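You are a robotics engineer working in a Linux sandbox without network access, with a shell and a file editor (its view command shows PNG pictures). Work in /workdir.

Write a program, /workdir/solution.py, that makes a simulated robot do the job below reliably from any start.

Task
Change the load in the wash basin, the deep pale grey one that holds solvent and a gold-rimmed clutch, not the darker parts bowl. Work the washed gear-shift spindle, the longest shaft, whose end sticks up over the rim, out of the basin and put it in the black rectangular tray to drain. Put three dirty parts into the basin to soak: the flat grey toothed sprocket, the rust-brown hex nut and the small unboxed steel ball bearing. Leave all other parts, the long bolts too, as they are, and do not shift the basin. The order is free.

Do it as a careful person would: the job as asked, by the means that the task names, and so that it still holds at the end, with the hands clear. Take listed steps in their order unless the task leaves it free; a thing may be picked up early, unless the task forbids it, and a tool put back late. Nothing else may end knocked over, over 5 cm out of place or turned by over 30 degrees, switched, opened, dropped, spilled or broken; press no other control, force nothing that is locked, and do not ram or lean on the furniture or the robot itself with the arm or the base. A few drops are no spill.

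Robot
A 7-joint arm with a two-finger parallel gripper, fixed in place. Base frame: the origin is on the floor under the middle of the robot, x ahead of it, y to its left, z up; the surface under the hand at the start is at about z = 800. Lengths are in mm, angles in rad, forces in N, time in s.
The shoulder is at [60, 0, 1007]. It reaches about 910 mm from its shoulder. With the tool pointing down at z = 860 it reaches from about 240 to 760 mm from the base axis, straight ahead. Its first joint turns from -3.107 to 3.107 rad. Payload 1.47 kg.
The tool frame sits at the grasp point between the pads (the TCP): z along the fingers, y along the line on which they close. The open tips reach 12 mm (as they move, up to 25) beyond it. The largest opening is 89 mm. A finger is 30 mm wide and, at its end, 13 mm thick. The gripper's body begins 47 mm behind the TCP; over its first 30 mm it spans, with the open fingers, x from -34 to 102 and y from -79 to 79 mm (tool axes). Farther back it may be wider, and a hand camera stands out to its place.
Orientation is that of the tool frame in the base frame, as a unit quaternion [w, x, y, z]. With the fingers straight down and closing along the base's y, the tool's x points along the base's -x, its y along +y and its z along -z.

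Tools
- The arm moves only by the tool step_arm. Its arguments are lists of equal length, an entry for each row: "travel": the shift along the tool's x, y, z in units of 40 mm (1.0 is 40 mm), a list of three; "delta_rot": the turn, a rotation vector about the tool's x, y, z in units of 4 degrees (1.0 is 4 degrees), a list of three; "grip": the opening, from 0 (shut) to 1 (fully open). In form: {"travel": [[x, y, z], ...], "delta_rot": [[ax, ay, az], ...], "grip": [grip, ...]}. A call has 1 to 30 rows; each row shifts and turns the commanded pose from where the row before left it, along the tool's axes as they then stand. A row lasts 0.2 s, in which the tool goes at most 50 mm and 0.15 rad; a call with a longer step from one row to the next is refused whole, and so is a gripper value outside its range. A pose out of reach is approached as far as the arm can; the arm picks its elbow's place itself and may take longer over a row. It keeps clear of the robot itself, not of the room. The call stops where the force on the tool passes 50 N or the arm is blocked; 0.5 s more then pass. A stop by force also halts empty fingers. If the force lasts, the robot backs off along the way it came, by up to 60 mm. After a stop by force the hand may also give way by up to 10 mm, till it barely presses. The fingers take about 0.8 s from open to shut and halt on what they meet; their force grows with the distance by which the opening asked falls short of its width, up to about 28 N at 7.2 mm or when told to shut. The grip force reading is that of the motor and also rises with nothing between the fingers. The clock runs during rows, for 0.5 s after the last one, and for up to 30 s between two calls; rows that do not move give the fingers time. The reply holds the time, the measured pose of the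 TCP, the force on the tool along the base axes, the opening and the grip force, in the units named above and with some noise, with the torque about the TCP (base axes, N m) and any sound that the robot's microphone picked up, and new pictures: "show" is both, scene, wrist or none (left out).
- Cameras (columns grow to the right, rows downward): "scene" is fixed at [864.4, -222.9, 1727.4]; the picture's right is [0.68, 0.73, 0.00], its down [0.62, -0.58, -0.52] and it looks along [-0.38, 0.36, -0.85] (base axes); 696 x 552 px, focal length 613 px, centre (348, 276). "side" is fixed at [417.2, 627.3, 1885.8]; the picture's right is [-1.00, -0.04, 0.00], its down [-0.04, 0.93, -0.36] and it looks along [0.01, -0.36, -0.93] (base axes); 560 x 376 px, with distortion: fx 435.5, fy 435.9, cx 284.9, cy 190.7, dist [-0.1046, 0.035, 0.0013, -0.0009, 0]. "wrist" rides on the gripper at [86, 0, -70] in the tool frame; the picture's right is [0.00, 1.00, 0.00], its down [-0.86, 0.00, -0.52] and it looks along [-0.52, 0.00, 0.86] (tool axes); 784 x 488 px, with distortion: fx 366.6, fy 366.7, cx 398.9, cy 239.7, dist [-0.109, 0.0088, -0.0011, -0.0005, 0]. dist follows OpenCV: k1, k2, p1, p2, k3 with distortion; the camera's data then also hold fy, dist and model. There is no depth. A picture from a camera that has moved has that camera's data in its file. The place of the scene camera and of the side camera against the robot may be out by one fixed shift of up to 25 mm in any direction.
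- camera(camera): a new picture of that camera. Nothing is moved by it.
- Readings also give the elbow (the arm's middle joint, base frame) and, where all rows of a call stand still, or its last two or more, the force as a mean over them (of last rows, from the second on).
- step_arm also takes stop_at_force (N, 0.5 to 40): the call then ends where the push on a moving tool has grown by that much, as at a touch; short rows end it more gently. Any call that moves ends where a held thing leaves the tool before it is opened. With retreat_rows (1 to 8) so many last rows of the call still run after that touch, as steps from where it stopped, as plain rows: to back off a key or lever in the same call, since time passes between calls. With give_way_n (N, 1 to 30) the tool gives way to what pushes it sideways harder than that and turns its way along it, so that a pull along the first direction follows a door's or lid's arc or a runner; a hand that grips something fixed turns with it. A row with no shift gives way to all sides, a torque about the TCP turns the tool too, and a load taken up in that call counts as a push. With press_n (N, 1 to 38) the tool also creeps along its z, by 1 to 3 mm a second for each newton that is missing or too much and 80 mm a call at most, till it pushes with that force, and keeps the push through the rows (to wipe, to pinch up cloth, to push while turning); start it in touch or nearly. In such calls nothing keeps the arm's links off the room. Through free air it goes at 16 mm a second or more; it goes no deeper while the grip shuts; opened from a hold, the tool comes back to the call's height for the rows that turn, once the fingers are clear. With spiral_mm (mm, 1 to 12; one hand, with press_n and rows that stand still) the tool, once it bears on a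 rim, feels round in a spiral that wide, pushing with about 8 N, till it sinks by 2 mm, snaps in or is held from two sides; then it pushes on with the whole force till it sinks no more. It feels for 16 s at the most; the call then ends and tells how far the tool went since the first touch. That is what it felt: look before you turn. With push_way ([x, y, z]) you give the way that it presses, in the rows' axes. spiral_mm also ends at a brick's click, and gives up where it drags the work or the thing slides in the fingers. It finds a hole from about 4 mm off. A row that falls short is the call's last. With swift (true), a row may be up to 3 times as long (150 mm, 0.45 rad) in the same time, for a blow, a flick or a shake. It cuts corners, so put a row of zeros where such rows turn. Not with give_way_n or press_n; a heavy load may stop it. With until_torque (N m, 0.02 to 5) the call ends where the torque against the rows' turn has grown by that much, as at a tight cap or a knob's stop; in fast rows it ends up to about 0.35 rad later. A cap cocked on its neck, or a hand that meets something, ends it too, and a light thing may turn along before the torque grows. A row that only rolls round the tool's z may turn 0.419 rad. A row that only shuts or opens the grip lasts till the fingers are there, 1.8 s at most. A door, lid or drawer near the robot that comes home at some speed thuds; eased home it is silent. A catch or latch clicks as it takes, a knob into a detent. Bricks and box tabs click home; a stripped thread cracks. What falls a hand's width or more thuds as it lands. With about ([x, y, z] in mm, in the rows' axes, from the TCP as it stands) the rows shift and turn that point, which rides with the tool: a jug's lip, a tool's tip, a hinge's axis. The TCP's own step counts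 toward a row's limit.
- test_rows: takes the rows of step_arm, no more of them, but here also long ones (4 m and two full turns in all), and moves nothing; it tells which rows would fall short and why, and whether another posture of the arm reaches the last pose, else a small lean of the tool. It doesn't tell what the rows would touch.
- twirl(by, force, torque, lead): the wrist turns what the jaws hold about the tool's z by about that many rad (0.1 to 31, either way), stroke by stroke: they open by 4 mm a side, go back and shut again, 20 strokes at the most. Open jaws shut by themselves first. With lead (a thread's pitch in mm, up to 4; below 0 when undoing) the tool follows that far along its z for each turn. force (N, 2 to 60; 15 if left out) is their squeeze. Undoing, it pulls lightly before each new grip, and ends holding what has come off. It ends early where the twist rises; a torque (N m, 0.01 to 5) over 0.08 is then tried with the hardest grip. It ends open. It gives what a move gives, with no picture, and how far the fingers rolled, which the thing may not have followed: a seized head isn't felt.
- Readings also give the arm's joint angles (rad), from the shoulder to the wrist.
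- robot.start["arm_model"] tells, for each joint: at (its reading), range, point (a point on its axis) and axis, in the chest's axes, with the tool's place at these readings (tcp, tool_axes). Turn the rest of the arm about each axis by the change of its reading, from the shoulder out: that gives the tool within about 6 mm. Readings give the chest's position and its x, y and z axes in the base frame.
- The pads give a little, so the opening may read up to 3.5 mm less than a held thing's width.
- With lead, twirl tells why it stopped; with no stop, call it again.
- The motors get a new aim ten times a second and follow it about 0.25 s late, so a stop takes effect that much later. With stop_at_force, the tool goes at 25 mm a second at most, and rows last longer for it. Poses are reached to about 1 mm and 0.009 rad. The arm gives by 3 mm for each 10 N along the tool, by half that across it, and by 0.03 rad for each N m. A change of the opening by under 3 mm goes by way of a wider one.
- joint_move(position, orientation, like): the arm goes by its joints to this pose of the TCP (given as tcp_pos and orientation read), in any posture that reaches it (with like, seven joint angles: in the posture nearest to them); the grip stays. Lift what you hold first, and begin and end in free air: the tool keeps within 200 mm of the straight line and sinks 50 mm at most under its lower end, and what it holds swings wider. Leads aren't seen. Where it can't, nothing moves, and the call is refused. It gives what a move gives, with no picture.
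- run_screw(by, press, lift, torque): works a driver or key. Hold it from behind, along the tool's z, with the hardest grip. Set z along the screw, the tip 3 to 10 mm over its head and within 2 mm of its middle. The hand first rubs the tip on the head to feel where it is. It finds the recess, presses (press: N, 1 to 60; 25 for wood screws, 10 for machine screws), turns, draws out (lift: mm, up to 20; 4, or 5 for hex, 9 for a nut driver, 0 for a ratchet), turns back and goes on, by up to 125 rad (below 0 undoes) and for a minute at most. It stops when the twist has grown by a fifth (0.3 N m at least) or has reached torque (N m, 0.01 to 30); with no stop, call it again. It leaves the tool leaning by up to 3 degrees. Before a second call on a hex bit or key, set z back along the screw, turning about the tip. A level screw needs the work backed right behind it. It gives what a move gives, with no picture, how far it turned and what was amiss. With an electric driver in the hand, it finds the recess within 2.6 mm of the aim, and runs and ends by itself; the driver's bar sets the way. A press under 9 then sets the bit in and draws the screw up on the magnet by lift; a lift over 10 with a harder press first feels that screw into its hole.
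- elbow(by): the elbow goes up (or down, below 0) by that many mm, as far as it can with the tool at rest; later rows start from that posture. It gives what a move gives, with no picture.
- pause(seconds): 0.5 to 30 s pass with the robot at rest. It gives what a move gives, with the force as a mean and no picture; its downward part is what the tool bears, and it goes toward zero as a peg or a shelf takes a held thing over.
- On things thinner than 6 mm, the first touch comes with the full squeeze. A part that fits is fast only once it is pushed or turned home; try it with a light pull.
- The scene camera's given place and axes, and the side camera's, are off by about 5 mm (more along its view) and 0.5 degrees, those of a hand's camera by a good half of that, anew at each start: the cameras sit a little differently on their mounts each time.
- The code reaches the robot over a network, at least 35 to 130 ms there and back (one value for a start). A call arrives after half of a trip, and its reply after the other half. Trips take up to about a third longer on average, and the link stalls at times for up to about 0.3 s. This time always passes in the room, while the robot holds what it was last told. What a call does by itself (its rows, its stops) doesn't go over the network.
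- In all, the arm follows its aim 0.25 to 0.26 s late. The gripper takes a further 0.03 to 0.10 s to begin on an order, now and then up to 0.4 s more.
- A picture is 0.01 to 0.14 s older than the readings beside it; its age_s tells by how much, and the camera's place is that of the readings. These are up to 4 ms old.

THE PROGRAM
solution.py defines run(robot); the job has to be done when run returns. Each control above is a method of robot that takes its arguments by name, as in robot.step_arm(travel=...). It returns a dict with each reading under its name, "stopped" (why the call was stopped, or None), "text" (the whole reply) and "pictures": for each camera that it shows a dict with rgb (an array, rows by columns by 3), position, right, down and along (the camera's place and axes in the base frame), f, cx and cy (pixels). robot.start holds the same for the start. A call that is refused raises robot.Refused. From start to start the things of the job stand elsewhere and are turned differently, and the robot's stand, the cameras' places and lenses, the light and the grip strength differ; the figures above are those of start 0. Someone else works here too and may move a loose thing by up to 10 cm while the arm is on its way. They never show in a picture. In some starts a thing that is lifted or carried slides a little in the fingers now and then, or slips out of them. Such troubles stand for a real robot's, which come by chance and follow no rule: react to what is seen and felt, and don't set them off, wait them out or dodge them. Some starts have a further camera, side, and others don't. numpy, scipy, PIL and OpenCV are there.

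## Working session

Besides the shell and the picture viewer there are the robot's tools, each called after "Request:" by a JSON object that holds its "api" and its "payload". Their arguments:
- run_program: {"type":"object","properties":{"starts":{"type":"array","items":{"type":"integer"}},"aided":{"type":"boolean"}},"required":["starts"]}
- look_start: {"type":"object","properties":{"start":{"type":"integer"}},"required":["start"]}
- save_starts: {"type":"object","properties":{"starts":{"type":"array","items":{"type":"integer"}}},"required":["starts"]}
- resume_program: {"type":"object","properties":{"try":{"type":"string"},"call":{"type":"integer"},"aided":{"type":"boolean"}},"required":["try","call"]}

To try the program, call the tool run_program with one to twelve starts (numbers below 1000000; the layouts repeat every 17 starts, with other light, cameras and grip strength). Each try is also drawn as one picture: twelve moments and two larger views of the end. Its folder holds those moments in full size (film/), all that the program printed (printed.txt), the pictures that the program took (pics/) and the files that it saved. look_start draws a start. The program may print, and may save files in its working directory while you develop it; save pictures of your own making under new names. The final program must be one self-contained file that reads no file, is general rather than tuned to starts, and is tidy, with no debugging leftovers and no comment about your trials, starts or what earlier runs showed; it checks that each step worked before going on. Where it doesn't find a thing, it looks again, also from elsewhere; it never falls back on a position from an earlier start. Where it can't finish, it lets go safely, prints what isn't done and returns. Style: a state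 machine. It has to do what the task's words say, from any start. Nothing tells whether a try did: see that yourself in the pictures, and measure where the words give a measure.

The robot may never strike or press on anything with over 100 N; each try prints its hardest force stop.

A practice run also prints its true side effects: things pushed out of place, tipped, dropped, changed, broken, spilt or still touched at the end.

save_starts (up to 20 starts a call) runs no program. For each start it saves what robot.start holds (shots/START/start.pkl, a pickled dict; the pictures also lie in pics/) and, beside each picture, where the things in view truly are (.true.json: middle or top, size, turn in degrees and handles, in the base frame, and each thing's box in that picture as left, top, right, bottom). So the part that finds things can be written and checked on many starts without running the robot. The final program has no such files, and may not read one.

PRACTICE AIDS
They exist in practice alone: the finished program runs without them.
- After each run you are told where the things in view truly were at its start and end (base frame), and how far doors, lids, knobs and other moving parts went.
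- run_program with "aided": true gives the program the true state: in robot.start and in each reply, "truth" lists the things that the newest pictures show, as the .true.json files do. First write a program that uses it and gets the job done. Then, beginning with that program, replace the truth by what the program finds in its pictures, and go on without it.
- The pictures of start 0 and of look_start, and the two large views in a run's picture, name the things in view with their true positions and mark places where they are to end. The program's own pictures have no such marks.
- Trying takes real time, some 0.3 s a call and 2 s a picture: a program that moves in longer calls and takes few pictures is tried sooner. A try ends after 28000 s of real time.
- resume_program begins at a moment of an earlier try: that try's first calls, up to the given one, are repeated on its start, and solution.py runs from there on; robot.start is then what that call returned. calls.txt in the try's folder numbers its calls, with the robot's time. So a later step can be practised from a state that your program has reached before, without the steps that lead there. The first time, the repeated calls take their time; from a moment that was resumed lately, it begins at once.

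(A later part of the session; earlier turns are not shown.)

Request:
{"api": "run_program", "payload": {"starts": [4,13,15,12], "aided": true}}

```text
start 4: the program ran to its end; ended at 660 s after 301 calls; force stops 0; side effects: none; picture: runs/012_start4/film.png
truly, at the start (base frame, mm): gear-shift spindle middle [842.0, 255.0, 847.0], turned 50.0 degrees; drain tray middle [492.0, 400.0, 833.0], turned 180.0 degrees; front sprocket middle [451.0, 353.0, 812.0], turned -178.0 degrees; wash basin middle [804.0, 255.0, 846.0], turned 90.0 degrees; rusty nut middle [445.0, 269.0, 814.0], turned -178.0 degrees; worn ball bearing middle [319.0, 193.0, 804.0], turned 78.0 degrees; rubber mallet middle [260.0, 420.0, 829.0], turned 94.0 degrees; worn ball bearing inner race middle [319.0, 193.0, 804.0], turned to 0.0 degrees (shut 0.0, open 360.0); long flange bolt middle [417.0, 434.0, 811.0], turned -110.0 degrees
truly, at the end (base frame, mm): gear-shift spindle middle [523.0, 431.0, 817.0], turned 114.0 degrees; drain tray middle [493.0, 400.0, 833.0], turned 180.0 degrees; front sprocket middle [650.0, 376.0, 803.0], turned -126.0 degrees; wash basin middle [804.0, 255.0, 846.0], turned 90.0 degrees; rusty nut middle [742.0, 210.0, 810.0], turned 131.0 degrees; worn ball bearing middle [778.0, 193.0, 808.0], turned 166.0 degrees; sprocket cover middle [468.0, 100.0, 825.0], turned 90.0 degrees; clutch cover middle [510.0, -152.0, 842.0], turned 90.0 degrees; flat screwdriver middle [225.0, -100.0, 815.0], turned 92.0 degrees; kick-start lever middle [647.0, 101.0, 815.0], turned 90.0 degrees; oil-filter rotor cover middle [695.0, -207.0, 875.0], turned 93.0 degrees; kick-start lever boss middle [634.0, 214.0, 811.0], turned to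 -0.0 degrees (shut 0.0, open -95.0)
truly, parts that move: worn ball bearing inner race turns from 0 (shut) to 360 (open) degrees: 0 at the start, 0 to 0.1 on the way, 0.1 at the end; kick-start lever boss turns from 0 (shut) to -95 (open) degrees: -0 at the start, -0 to -0 on the way, -0 at the end; degreaser bottle trigger turns from 0 (shut) to 20 (open) degrees: -0 at the start, -0 to -0 on the way, -0 at the end; caliper slider slides from 0 (shut) to 150 (open) mm: -0 at the start, -0 to -0 on the way, -0 at the end; bearing box lid turns from 0 (shut) to 150 (open) degrees: -0 at the start, -0 to -0 on the way, -0 at the end; bearing box lid turns from 0 (shut) to 150 (open) degrees: -0 at the start, -0 to -0 on the way, -0 at the end; bearing box lid turns from 0 (shut) to 150 (open) degrees: -0 at the start, -0 to -0 on the way, -0 at the end

start 13: the program ran to its end; ended at 923 s after 397 calls; force stops 0; side effects: none; picture: runs/012_start13/film.png
truly, at the start (base frame, mm): gear-shift spindle middle [842.0, 155.0, 847.0], turned 50.0 degrees; drain tray middle [492.0, 300.0, 833.0], turned 180.0 degrees; front sprocket middle [451.0, 254.0, 812.0], turned -178.0 degrees; wash basin middle [804.0, 156.0, 846.0], turned 90.0 degrees; rusty nut middle [444.0, 170.0, 814.0], turned -178.0 degrees; worn ball bearing middle [237.0, 86.0, 804.0], turned 113.0 degrees; sprocket cover middle [468.0, 1.0, 825.0], turned 90.0 degrees; worn ball bearing inner race middle [237.0, 86.0, 804.0], turned to 0.0 degrees (shut 0.0, open 360.0); long flange bolt middle [502.0, 246.0, 816.0], turned -51.0 degrees; kick-start lever boss middle [634.0, 114.0, 811.0], turned to -0.0 degrees (shut 0.0, open -95.0); clutch cover middle [510.0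, -252.0, 842.0], turned 90.0 degrees; kick-start lever middle [647.0, 1.0, 815.0], turned 90.0 degrees; long flange bolt middle [417.0, 334.0, 811.0], turned -110.0 degrees
truly, at the end (base frame, mm): gear-shift spindle middle [631.0, 224.0, 812.0], turned 90.0 degrees; drain tray middle [491.0, 302.0, 832.0], turned 179.0 degrees; front sprocket middle [706.0, 226.0, 895.0], turned -164.0 degrees; wash basin middle [804.0, 156.0, 846.0], turned 90.0 degrees; rusty nut middle [802.0, 119.0, 810.0], turned 12.0 degrees; worn ball bearing middle [771.0, 95.0, 808.0], turned -148.0 degrees; sprocket cover middle [468.0, 1.0, 825.0], turned 90.0 degrees; clutch cover middle [510.0, -252.0, 842.0], turned 90.0 degrees; kick-start lever middle [647.0, 1.0, 815.0], turned 90.0 degrees; kick-start lever boss middle [634.0, 114.0, 811.0], turned to -0.0 degrees (shut 0.0, open -95.0); long flange bolt middle [501.0, 248.0, 817.0], turned -51.0 degrees; flat screwdriver middle [225.0, -200.0, 815.0], turned 92.0 degrees
truly, parts that move: worn ball bearing inner race turns from 0 (shut) to 360 (open) degrees: 0 at the start, -1.2 to 0 on the way, -1.2 at the end; kick-start lever boss turns from 0 (shut) to -95 (open) degrees: -0 at the start, -0 to -0 on the way, -0 at the end; caliper slider slides from 0 (shut) to 150 (open) mm: -0 at the start, -0 to -0 on the way, -0 at the end; bearing box lid turns from 0 (shut) to 150 (open) degrees: -0 at the start, -0 to -0 on the way, -0 at the end; bearing box lid turns from 0 (shut) to 150 (open) degrees: -0 at the start, -0 to -0 on the way, -0 at the end; bearing box lid turns from 0 (shut) to 150 (open) degrees: -0 at the start, -0 to -0 on the way, -0 at the end; degreaser bottle trigger turns from 0 (shut) to 20 (open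) degrees: -0 at the start, -0 to -0 on the way, -0 at the end
Not done: the spindle is not in the tray.
Not done: the sprocket is not in the basin.

start 15: the program ran to its end; ended at 980 s after 427 calls; force stops 0; side effects: none; picture: runs/012_start15/film.png
truly, at the start (base frame, mm): gear-shift spindle middle [842.0, 205.0, 847.0], turned 50.0 degrees; drain tray middle [492.0, 350.0, 833.0], turned 180.0 degrees; front sprocket middle [451.0, 303.0, 812.0], turned -178.0 degrees; wash basin middle [804.0, 205.0, 846.0], turned 90.0 degrees; rusty nut middle [445.0, 219.0, 814.0], turned -178.0 degrees; worn ball bearing middle [248.0, 118.0, 804.0], turned -17.0 degrees; rubber mallet middle [260.0, 370.0, 829.0], turned 94.0 degrees; long flange bolt middle [417.0, 384.0, 811.0], turned -110.0 degrees; worn ball bearing inner race middle [248.0, 118.0, 804.0], turned to 0.0 degrees (shut 0.0, open 360.0); long flange bolt middle [433.0, 461.0, 812.0], turned -92.0 degrees
truly, at the end (base frame, mm): gear-shift spindle middle [515.0, 380.0, 831.0], turned -73.0 degrees; drain tray middle [493.0, 350.0, 833.0], turned 180.0 degrees; front sprocket middle [643.0, 330.0, 803.0], turned -140.0 degrees; wash basin middle [804.0, 205.0, 846.0], turned 90.0 degrees; rusty nut middle [852.0, 224.0, 810.0], turned 60.0 degrees; worn ball bearing middle [777.0, 147.0, 808.0], turned -47.0 degrees; sprocket cover middle [468.0, 50.0, 825.0], turned 90.0 degrees; clutch cover middle [510.0, -202.0, 842.0], turned 90.0 degrees; flat screwdriver middle [225.0, -150.0, 815.0], turned 92.0 degrees; kick-start lever middle [647.0, 51.0, 815.0], turned 90.0 degrees; kick-start lever boss middle [634.0, 164.0, 811.0], turned to -0.0 degrees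 (shut 0.0, open -95.0); long flange bolt middle [502.0, 297.0, 818.0], turned -51.0 degrees
truly, parts that move: worn ball bearing inner race turns from 0 (shut) to 360 (open) degrees: 0 at the start, 0 to 0.1 on the way, 0.1 at the end; kick-start lever boss turns from 0 (shut) to -95 (open) degrees: -0 at the start, -0 to -0 on the way, -0 at the end; bearing box lid turns from 0 (shut) to 150 (open) degrees: -0 at the start, -0 to -0 on the way, -0 at the end; degreaser bottle trigger turns from 0 (shut) to 20 (open) degrees: -0 at the start, -0 to -0 on the way, -0 at the end; caliper slider slides from 0 (shut) to 150 (open) mm: -0 at the start, -0 to -0 on the way, -0 at the end; bearing box lid turns from 0 (shut) to 150 (open) degrees: -0 at the start, -0 to -0 on the way, -0 at the end; bearing box lid turns from 0 (shut) to 150 (open) degrees: -0 at the start, -0 to -0 on the way, -0 at the end
Not done: the sprocket is not in the basin.

start 12: the program ran to its end; ended at 1260 s after 565 calls; force stops 0; side effects: none; picture: runs/012_start12/film.png
truly, at the start (base frame, mm): gear-shift spindle middle [842.0, 205.0, 847.0], turned 50.0 degrees; drain tray middle [514.0, 515.0, 829.0], turned 177.0 degrees; front sprocket middle [469.0, 472.0, 811.0], turned 180.0 degrees; wash basin middle [804.0, 205.0, 846.0], turned 90.0 degrees; rusty nut middle [459.0, 388.0, 814.0], turned 180.0 degrees; worn ball bearing middle [285.0, -45.0, 804.0], turned -144.0 degrees; clutch cover middle [510.0, -202.0, 842.0], turned 90.0 degrees; sprocket cover middle [468.0, 50.0, 825.0], turned 90.0 degrees; worn ball bearing inner race middle [285.0, -45.0, 804.0], turned to 0.0 degrees (shut 0.0, open 360.0); flat screwdriver middle [225.0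, -150.0, 815.0], turned 92.0 degrees
truly, at the end (base frame, mm): gear-shift spindle middle [706.0, 359.0, 820.0], turned 57.0 degrees; drain tray middle [515.0, 514.0, 828.0], turned 178.0 degrees; front sprocket middle [684.0, 285.0, 830.0], turned -128.0 degrees; wash basin middle [804.0, 205.0, 846.0], turned 90.0 degrees; rusty nut middle [738.0, 266.0, 847.0], turned -136.0 degrees; worn ball bearing middle [770.0, 142.0, 808.0], turned -88.0 degrees; sprocket cover middle [471.0, 48.0, 825.0], turned 93.0 degrees; clutch cover middle [510.0, -202.0, 842.0], turned 90.0 degrees; flat screwdriver middle [225.0, -150.0, 815.0], turned 92.0 degrees; kick-start lever middle [646.0, 51.0, 815.0], turned 90.0 degrees; kick-start lever boss middle [634.0, 164.0, 811.0], turned to -0.0 degrees (shut 0.0, open -95.0)
truly, parts that move: worn ball bearing inner race turns from 0 (shut) to 360 (open) degrees: 0 at the start, 0 to 0 on the way, 0 at the end; kick-start lever boss turns from 0 (shut) to -95 (open) degrees: -0 at the start, -0 to -0 on the way, -0 at the end; degreaser bottle trigger turns from 0 (shut) to 20 (open) degrees: -0 at the start, -0 to -0 on the way, -0 at the end; caliper slider slides from 0 (shut) to 150 (open) mm: 0.1 at the start, 0 to 0.1 on the way, 0 at the end; tester contact finger turns from 0 (shut) to 110 (open) degrees: 110 at the start, 110 to 110 on the way, 110 at the end; bearing box lid turns from 0 (shut) to 150 (open) degrees: -0 at the start, -0 to -0 on the way, -0 at the end; bearing box lid turns from 0 (shut) to 150 (open) degrees: -0 at the start, -0 to -0 on the way, -0 at the end; bearing box lid turns from 0 (shut) to 150 (open) degrees: -0 at the start, -0 to -0 on the way, -0 at the end
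Not done: the spindle is not in the tray.
Not done: the sprocket is not in the basin.
Not done: the hex nut is not in the basin.
```

```bash
cd /workdir/dev; ls; wc -l src/*; python sumy.py 012
```

```text
a.png
an1.py
b.png
base.py
brief.sh
build.sh
cal.pkl
cal.py
cal2.py
cal3.py
ed.py
f1.py
geo.py
geo2.py
geo3.py
hs.py
kin.py
lg.sh
lib.py
m0.png
m1.png
m2.png
mont.py
old
p1.py
p2.py
p3.py
p4.py
p5.py
p6.py
pk.py
proto.py
src
sumy.py
t1.py
t10.py
t11.py
t12.py
t13.py
t14.py
t15.py
t16.py
t2.py
t20.py
t21.py
t22.py
t23.py
t24.py
t25.py
t26.py
t27.py
t28.py
t29.py
t3.py
t30.py
t31.py
t32.py
t33.py
t34.py
t35.py
t4.py
t5.py
t6.py
t7.py
t8.py
t9.py
tail.py
z1.py
z2.py
z3.py
  249 src/a_core.py
   77 src/b_hand.py
  320 src/c_find.py
  161 src/d_parts.py
  337 src/e_plan.py
  114 src/f_arm.py
  432 src/g_job.py
 1690 total
012_start4 SURVEY G:spin SLIP@LAY_S[739.2,368.4,1021.7] SEARCH_SPINDLE G:spin f G:spr h90 SLIP@CARRY[553.2,353.7,938.5] f G:spr h91 thud@CARRY_P SLIP@CARRY[498.1,352.6,934.5] f G:spr h91 f G:bal h38 SLIP@CARRY[313.9,193.3,937.7] f G:bal h38 f G:hex h59 SLIP@CARRY[438.5,276.4,937.0] f G:hex h39
012_start12 SURVEY G:spin G:spin SLIP@LAY_S[709.2,431.2,1009.3] SEARCH_SPINDLE G:spin G:spin G:spin G:spin G:spin GIVE_UP f G:spr h91 SLIP@CARRY[636.0,348.8,941.4] f G:spr h99 f G:spr DRAG_PART f G:spr h91 f SEARCH_PART f SEARCH_PART f SEARCH_PART SURVEY GIVE_UP f G:bal h32 SLIP@CARRY[569.9,45.4,940.1] f G:bal h27 f G:hex h22 SLIP@CARRY[768.4,197.5,954.3] f SEARCH_PART f SEARCH_PART f SEARCH_PART SURVEY f SEARCH_PART f SEARCH_PART f SEARCH_PART SURVEY GIVE_UP
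012_start13 SURVEY G:spin SLIP@LAY_S[666.5,317.6,1011.5] SEARCH_SPINDLE G:spin G:spin G:spin G:spin G:spin G:spin GIVE_UP f G:spr h91 f f G:spr h92 SLIP@CARRY[410.1,251.0,934.2] f G:spr h92 f SEARCH_PART f f G:spr h91 GIVE_UP f G:bal h28 SLIP@CARRY[333.2,99.4,941.1] f G:bal h23 SLIP@CARRY[338.9,91.2,910.6] f G:bal h31 f G:hex h28 SLIP@CARRY[444.1,177.5,939.3] f G:hex h29
012_start15 SURVEY G:spin SLIP@LAY_S[725.1,329.7,1016.7] SEARCH_SPINDLE G:spin f G:spr h91 SLIP@CARRY[612.8,294.3,940.6] f f G:spr h91 f G:spr h91 f SEARCH_PART f G:spr h92 REACH@CARRY_PART RECOVER f G:spr h91 GIVE_UP f G:bal h31 SLIP@CARRY[722.5,149.4,940.9] f SEARCH_PART f G:bal h35 f G:bal h35 f G:hex h31 SLIP@CARRY[445.1,228.9,939.4] f G:hex h30
```

```bash
cd /workdir/dev; cat src/a_core.py src/b_hand.py
```

```text
"""Change the load of the wash basin: spindle out into the tray, three dirty parts in.

Lengths are in mm and angles in degrees unless a name says otherwise; places are in the base frame.
"""
import contextlib
import copy
import itertools
from collections import Counter
from dataclasses import dataclass
from enum import Enum, auto

import cv2
import numpy as np
from scipy import ndimage
from scipy.spatial.transform import Rotation

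UP = np.array([0.0, 0.0, 1.0])
BENCH = 800.0


# ---------------------------------------------------------------- geometry

def unit(v):
    return v / np.maximum(np.linalg.norm(v, axis=-1, keepdims=True), 1e-9)


def dot(a, b):
    return np.sum(a * b, axis=-1)


def heading(degrees):
    """The level unit vector of a compass direction."""
    a = np.radians(degrees)
    return np.stack([np.cos(a), np.sin(a), np.zeros_like(a)], -1)


def turned(rotation_vectors):
    return Rotation.from_rotvec(rotation_vectors, degrees=True).as_matrix()


def placed(points, origin, axes):
    """Points of a body in the base frame, for one pose or for many."""
    return origin[..., None, :] + points @ np.swapaxes(axes, -1, -2)


def turn_between(axes, later):
    """The rotation vector that leads from one set of axes to another, about the first set."""
    return Rotation.from_matrix(axes.T @ later).as_rotvec(degrees=True)


def between(start, goal, count):
    """Evenly spaced poses after start, up to goal."""
    (place, axes), turn = start, turn_between(start[1], goal[1])
    return [(place + share * (goal[0] - place), axes @ turned(share * turn)) for share in np.arange(1, count + 1) / count]


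def segment(a, b, step):
    return np.linspace(a, b, int(np.linalg.norm(np.subtract(b, a)) / step) + 2)


def straight(a, b, step):
    """Points and tangents of a straight edge."""
    points = segment(a, b, step)
    return points, np.broadcast_to(unit(points[-1] - points[0]), points.shape)


def circle(radius, height=0.0, count=60):
    """Points and tangents of a level circle round the origin."""
    angles = np.arange(count) * 360 / count
    return radius * heading(angles) + height * UP, heading(angles + 90)


def joined(*outlines):
    return tuple(np.vstack(part) for part in zip(*outlines))


def minimise(cost, guess, spread, rounds=14, count=120):
    """Cross-entropy search. cost takes a row for each candidate; gives the best row and its cost."""
    random = np.random.default_rng(0)
    best = mean = np.array(guess, float)
    cover = np.diag(np.square(np.array(spread, float)))
    for _ in range(rounds):
        tried = random.multivariate_normal(mean, cover, count, method="eigh")
        tried[0] = best
        costs = cost(tried)
        elite = tried[np.argsort(costs)[:count // 7]]
        best, mean = elite[0], elite.mean(0)
        cover = 0.75 * np.cov(elite.T) + 0.25 * cover
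    return best, float(costs.min())


def explore(cost, low, high, count=3000, keep=3):
    """Searches a whole box: the best few of many random candidates are refined."""
    tried = np.random.default_rng(0).uniform(low, high, (count, len(low)))
    costs = np.concatenate([cost(rows) for rows in np.array_split(tried, count // 250)])
    spread = np.subtract(high, low) / 14
    return min((minimise(cost, tried[k], spread) for k in np.argsort(costs)[:keep]), key=lambda fit: fit[1])


# ---------------------------------------------------------------- pictures

def edge_field(rgb, thin):
    """Edge directions as doubled-angle vectors, of nearly unit length on any clear edge."""
    light = np.sqrt(rgb.mean(2) + 10)
    smooth = cv2.GaussianBlur(np.dstack([light, (rgb[..., 0] - rgb[..., 2]) / light]), (0, 0), 0.8)
    gx, gy = cv2.Sobel(smooth, cv2.CV_32F, 1, 0) / 8, cv2.Sobel(smooth, cv2.CV_32F, 0, 1) / 8
    stronger = np.argmax(gx * gx + gy * gy, 2)[..., None]
    gx, gy = (np.take_along_axis(g, stronger, 2)[..., 0] for g in (gx, gy))
    size = np.hypot(gx, gy) + 1e-6
    weight = size ** 2 / (size ** 2 + 0.15 ** 2)
    if thin:
        v, u = np.indices(size.shape, np.float32)
        ahead, behind = (cv2.remap(size, u + k * gx / size, v + k * gy / size, cv2.INTER_LINEAR)
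                         for k in (1, -1))
        weight *= np.clip(1 + 4 * (size - np.maximum(ahead, behind)) / size, 0, 1)
    return np.dstack([gx * gx - gy * gy, 2 * gx * gy]) * (weight / size ** 2)[..., None]


def patches(mask, least):
    """The connected parts of a mask that have more than so many cells."""
    labels, _ = ndimage.label(mask)
    return mask & (np.bincount(labels.ravel())[labels] > least)


class View:
    """A picture with its camera. offset corrects the camera's place, along its own axes."""

    def __init__(self, picture, offset=np.zeros(3)):
        self.rgb = np.asarray(picture["rgb"], np.float32)
        self.grey = self.rgb.mean(2)
        self.axes = np.array([picture["right"], picture["down"], picture["along"]], float)
        self.eye = np.array(picture["position"], float) + offset @ self.axes
        self.lens = np.array([[picture["f"], 0, picture["cx"]],
                              [0, picture.get("fy", picture["f"]), picture["cy"]], [0, 0, 1.0]])
        self.dist = np.array(picture.get("dist", np.zeros(5)), float)
        self.clear = np.ones(self.grey.shape, np.float32)
        self.blurred = {}

    def pixels(self, points):
        local = ((points - self.eye) @ self.axes.T).astype(np.float32)
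        depth = np.maximum(local[..., 2], 1)
        x, y = np.clip(local[..., 0] / depth, -1.7, 1.7), np.clip(local[..., 1] / depth, -1.7, 1.7)
        k1, k2, p1, p2, k3 = self.dist.tolist()
        r = x * x + y * y
        gain = np.maximum(1 + r * (k1 + r * (k2 + r * k3)), 0.7)
        u = x * gain + 2 * p1 * x * y + p2 * (r + 2 * x * x)
        v = y * gain + 2 * p2 * x * y + p1 * (r + 2 * y * y)
        (fx, _, cx), (_, fy, cy) = self.lens[:2].tolist()
        return np.stack([fx * u + cx, fy * v + cy], -1)

    def rays(self, pixels):
        flat = cv2.undistortPoints(np.array(pixels, float).reshape(-1, 1, 2), self.lens, self.dist)
        return unit(np.insert(flat[:, 0], 2, 1, axis=1) @ self.axes)

    def read(self, layer, points):
        """A layer of the picture at points in space (an array of rows of them); 0 outside it."""
        return cv2.remap(layer, self.pixels(points), None, cv2.INTER_LINEAR)

    def without(self, *bodies):
        """This view, disregarding what convex bodies with the given corners cover."""
        view = copy.copy(self)
        view.clear, view.blurred = self.clear.copy(), {}
        for corners in bodies:
            hull = cv2.convexHull(self.pixels(corners).round().astype(np.int32))
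            cv2.fillConvexPoly(view.clear, hull, 0)
            cv2.polylines(view.clear, [hull], True, 0, 9)
        return view

    def change_since(self, earlier):
        """For each pixel, whether it differs from what an earlier view from the same pose showed."""
        v, u = np.indices(self.grey.shape)
        rays = self.rays(np.dstack([u, v])).reshape(self.rgb.shape)
        points = self.eye + rays * ((BENCH + 30 - self.eye[2]) / np.minimum(rays[..., 2:], -0.1))
        seen = cv2.erode(self.clear * earlier.read(earlier.clear, points), np.ones((11, 11)), borderValue=0) > 0.99
        drift, _ = cv2.phaseCorrelate(*((grey - cv2.GaussianBlur(grey, (0, 0), 2)) * seen
                                        for grey in (self.grey, earlier.read(earlier.grey, points))))
        pixels = earlier.pixels(points) + np.clip(np.float32(drift), -6, 6)
        now, then = (np.log(cv2.GaussianBlur(rgb, (0, 0), 1) + 15)
                     for rgb in (self.rgb, cv2.remap(earlier.rgb, pixels, None, cv2.INTER_LINEAR)))
        shade = np.clip(128 + 100 * (now - then), 0, 255).astype(np.uint8)
        now -= (cv2.medianBlur(shade, 121) - 128.0) / 100
        near = np.ones((3, 3))
        differs = np.maximum(now - cv2.dilate(then, near), cv2.erode(then, near) - now).max(2) > 0.13
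        return patches(ndimage.binary_closing(differs & seen, iterations=2), 40)

    def where_changed(self, earlier):
        """This view, disregarding all that looks as it did in an earlier view from the same pose."""
        view = self.without()
        view.clear *= ndimage.binary_fill_holes(ndimage.binary_dilation(self.change_since(earlier), iterations=6))
        return view

    def support(self, points, tangents, blur):
        """For each point of an outline, how well an edge of the picture runs along it (-1 to 1)."""
        if blur not in self.blurred:
            field = edge_field(self.rgb, thin=True) * self.clear[..., None]
            self.blurred[blur] = cv2.GaussianBlur(field, (0, 0), blur) * (0.8 + 0.9 * blur)
        here = self.pixels(points)
        a, b = np.moveaxis(unit(self.pixels(points + tangents) - here), -1, 0)
        field = cv2.remap(self.blurred[blur], here, None, cv2.INTER_LINEAR)
        return np.clip(field[..., 0] * (b * b - a * a) - 2 * field[..., 1] * a * b, -1, 1)


class Chart:
    """A square, level grid of places round a centre, to look at pictures from straight above."""

    def __init__(self, centre, half, step):
        self.step = step
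        ticks = np.arange(-round(half / step), round(half / step) + 1) * step
        x, y = np.meshgrid(ticks, ticks)
        self.places = np.stack([x, y, np.zeros_like(x)], -1) + centre

    def at(self, layer, points, outside=0.0):
        """A layer of the chart under points (an array of rows of them)."""
        cells = ((points - self.places[0, 0])[..., :2] / self.step).astype(np.float32)
        return cv2.remap(layer.astype(np.float32), cells, None, cv2.INTER_LINEAR, borderValue=outside)

    def peaks(self, score, apart, count):
        """The places and values of the highest local peaks of a layer."""
        rows, columns = np.nonzero(score == ndimage.maximum_filter(score, int(apart / self.step)))
        order = np.argsort(-score[rows, columns])[:count]
        return [(self.places[r, c], score[r, c]) for r, c in zip(rows[order], columns[order])]

    def edges(self, view):
        field = edge_field(view.read(view.rgb, self.places), thin=False)
        return field * cv2.erode(view.read(view.clear, self.places), np.ones((5, 5)))[..., None]

    def match(self, field, outline, blur):
        """How well an edge field follows a level outline centred on each place."""
        points, tangents = outline
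        reach = int((np.abs(points[:, :2]).max() + 3 * blur) / self.step) + 2
        columns, rows = (points[:, :2] / self.step + reach).round().astype(int).T
        a, b = tangents[:, 0], tangents[:, 1]
        score = 0
        for channel, weights in enumerate((b * b - a * a, -2 * a * b)):
            kernel = np.zeros((2 * reach + 1,) * 2, np.float32)
            np.add.at(kernel, (rows, columns), weights / len(points))
            kernel = cv2.GaussianBlur(kernel, (0, 0), blur / self.step)
            score += cv2.filter2D(field[..., channel], -1, kernel, borderType=cv2.BORDER_CONSTANT)
        return score


def fit_outline(views, outline, guess, spread, blurs=(2.5, 1.0)):
    """Fits the parameters of outline(parameters, view) to the edges of the views."""
    for blur in blurs:
        def cost(rows):
            return -np.mean([view.support(*outline(rows, view), blur).mean(-1) for view in views], 0)
        guess, misfit = minimise(cost, guess, spread)
        spread = np.multiply(spread, 0.35)
    return guess, -misfit


# ---------------------------------------------------------------- the hand's shape

FULL_OPENING = 89.0
CAMERA_MOUNT = np.array([86.0, 0.0, -70.0])
MIRROR = np.array([1, -1, 1])
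OPEN_FINGER_PROFILE = np.array([(15, 52.9, -18), (15, 51.2, 9.3), (15, 44.4, 9.3),
                                (-15, 44.6, 10.6), (-15, 44.5, -22)])


def tip_reach(opening):
    """How far the finger tips stand beyond the TCP; they swing on 55 mm links."""
    return np.sqrt(55 ** 2 - (opening / 2 - 9) ** 2) - 30


def box_shell(xs, ys, zs, step=12):
    ticks = [np.linspace(a, b, int(np.ceil((b - a) / step)) + 1) for a, b in (xs, ys, zs)]
    grid = np.stack(np.meshgrid(*ticks, indexing="ij"), -1)
    outside = np.ones(grid.shape[:3], bool)
    outside[1:-1, 1:-1, 1:-1] = False
    return grid[outside]


def finger_shape(opening):
    """Points on the finger at +y, in the tool frame."""
    points = []
    for back in (0, 6, 13, 21, 30, 39, 48, 57, 66):
        inner, outer = max(0, back - 48), 6.5 + 0.45 * back
        points += [(x, opening / 2 + y, tip_reach(opening) - back)
                   for x in (-15, -5, 5, 15) for y in (inner, outer)]
    return np.array(points)


def hand_shape(opening):
    """Points on the whole hand, in the tool frame."""
    side = np.vstack([finger_shape(opening), box_shell((-7, 7), (62, 79), (-62, -42)),
                      box_shell((-7, 7), (72, 86), (-88, -60))])
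    body = box_shell((-23, 23), (-53, 53), (-150, -47), 14)
    body[:, 0] *= 1 + (-47 - body[:, 2]) / 160
    return np.vstack([side, side * MIRROR, body, box_shell((-57, -33), (-15, 15), (-122, -80), 15),
                      box_shell((74, 112), (-16, 16), (-100, -64), 16)])


def tool_axes(compass, lean, roll=0.0):
    """The tool leaning from straight down towards a compass direction, the camera on that side."""
    angles = np.stack(np.broadcast_arrays(compass, -lean, -roll), -1)
    return Rotation.from_euler("ZYZ", angles, degrees=True).as_matrix() * [1, -1, -1]


def camera_offset(shots):
    """How far the hand camera sits from its given place, from the open fingers' silhouettes."""
    mount = np.mean([(picture["position"] - place) @ axes for picture, place, axes in shots], 0)
    pose = {name: np.mean([picture[name] @ axes for picture, _, axes in shots], 0)
            for name in ("right", "down", "along")}
    view = View(dict(shots[0][0], position=mount, rgb=np.mean([s[0]["rgb"] for s in shots], 0), **pose))
    light = cv2.GaussianBlur(np.log(view.grey + 8), (0, 0), 1)
    corners = OPEN_FINGER_PROFILE
    points = np.vstack([np.linspace(a, b, 12)[1:-1] for a, b in zip(corners, corners[1:])])
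    tangents = np.repeat(unit(np.diff(corners, axis=0)), 10, 0)
    points, tangents = joined((points, tangents), (points * MIRROR, -tangents * MIRROR))
    offset = np.zeros(3)
    for gap, spread in ((16, 4), (6, 2), (2, 0.7)):
        def cost(rows):
            shifted = points - (rows @ view.axes)[:, None]
            here = view.pixels(shifted)
            out = gap * unit(view.pixels(shifted + tangents) - here)[..., ::-1] * np.float32([-1, 1])
            inside, outside = (cv2.remap(light, here + side, None, cv2.INTER_LINEAR,
                                         borderMode=cv2.BORDER_REPLICATE) for side in (-out, out))
            return np.tanh(inside - outside).mean(-1)
        offset, misfit = minimise(cost, offset, [spread] * 3)
    return offset if misfit < -0.3 else np.zeros(3)


def wrist_view(picture, place, axes, opening, offset):
    fingers = [placed(finger_shape(opening) * side, place, axes) for side in (1, MIRROR)]
    return View(picture, offset).without(*fingers)
```

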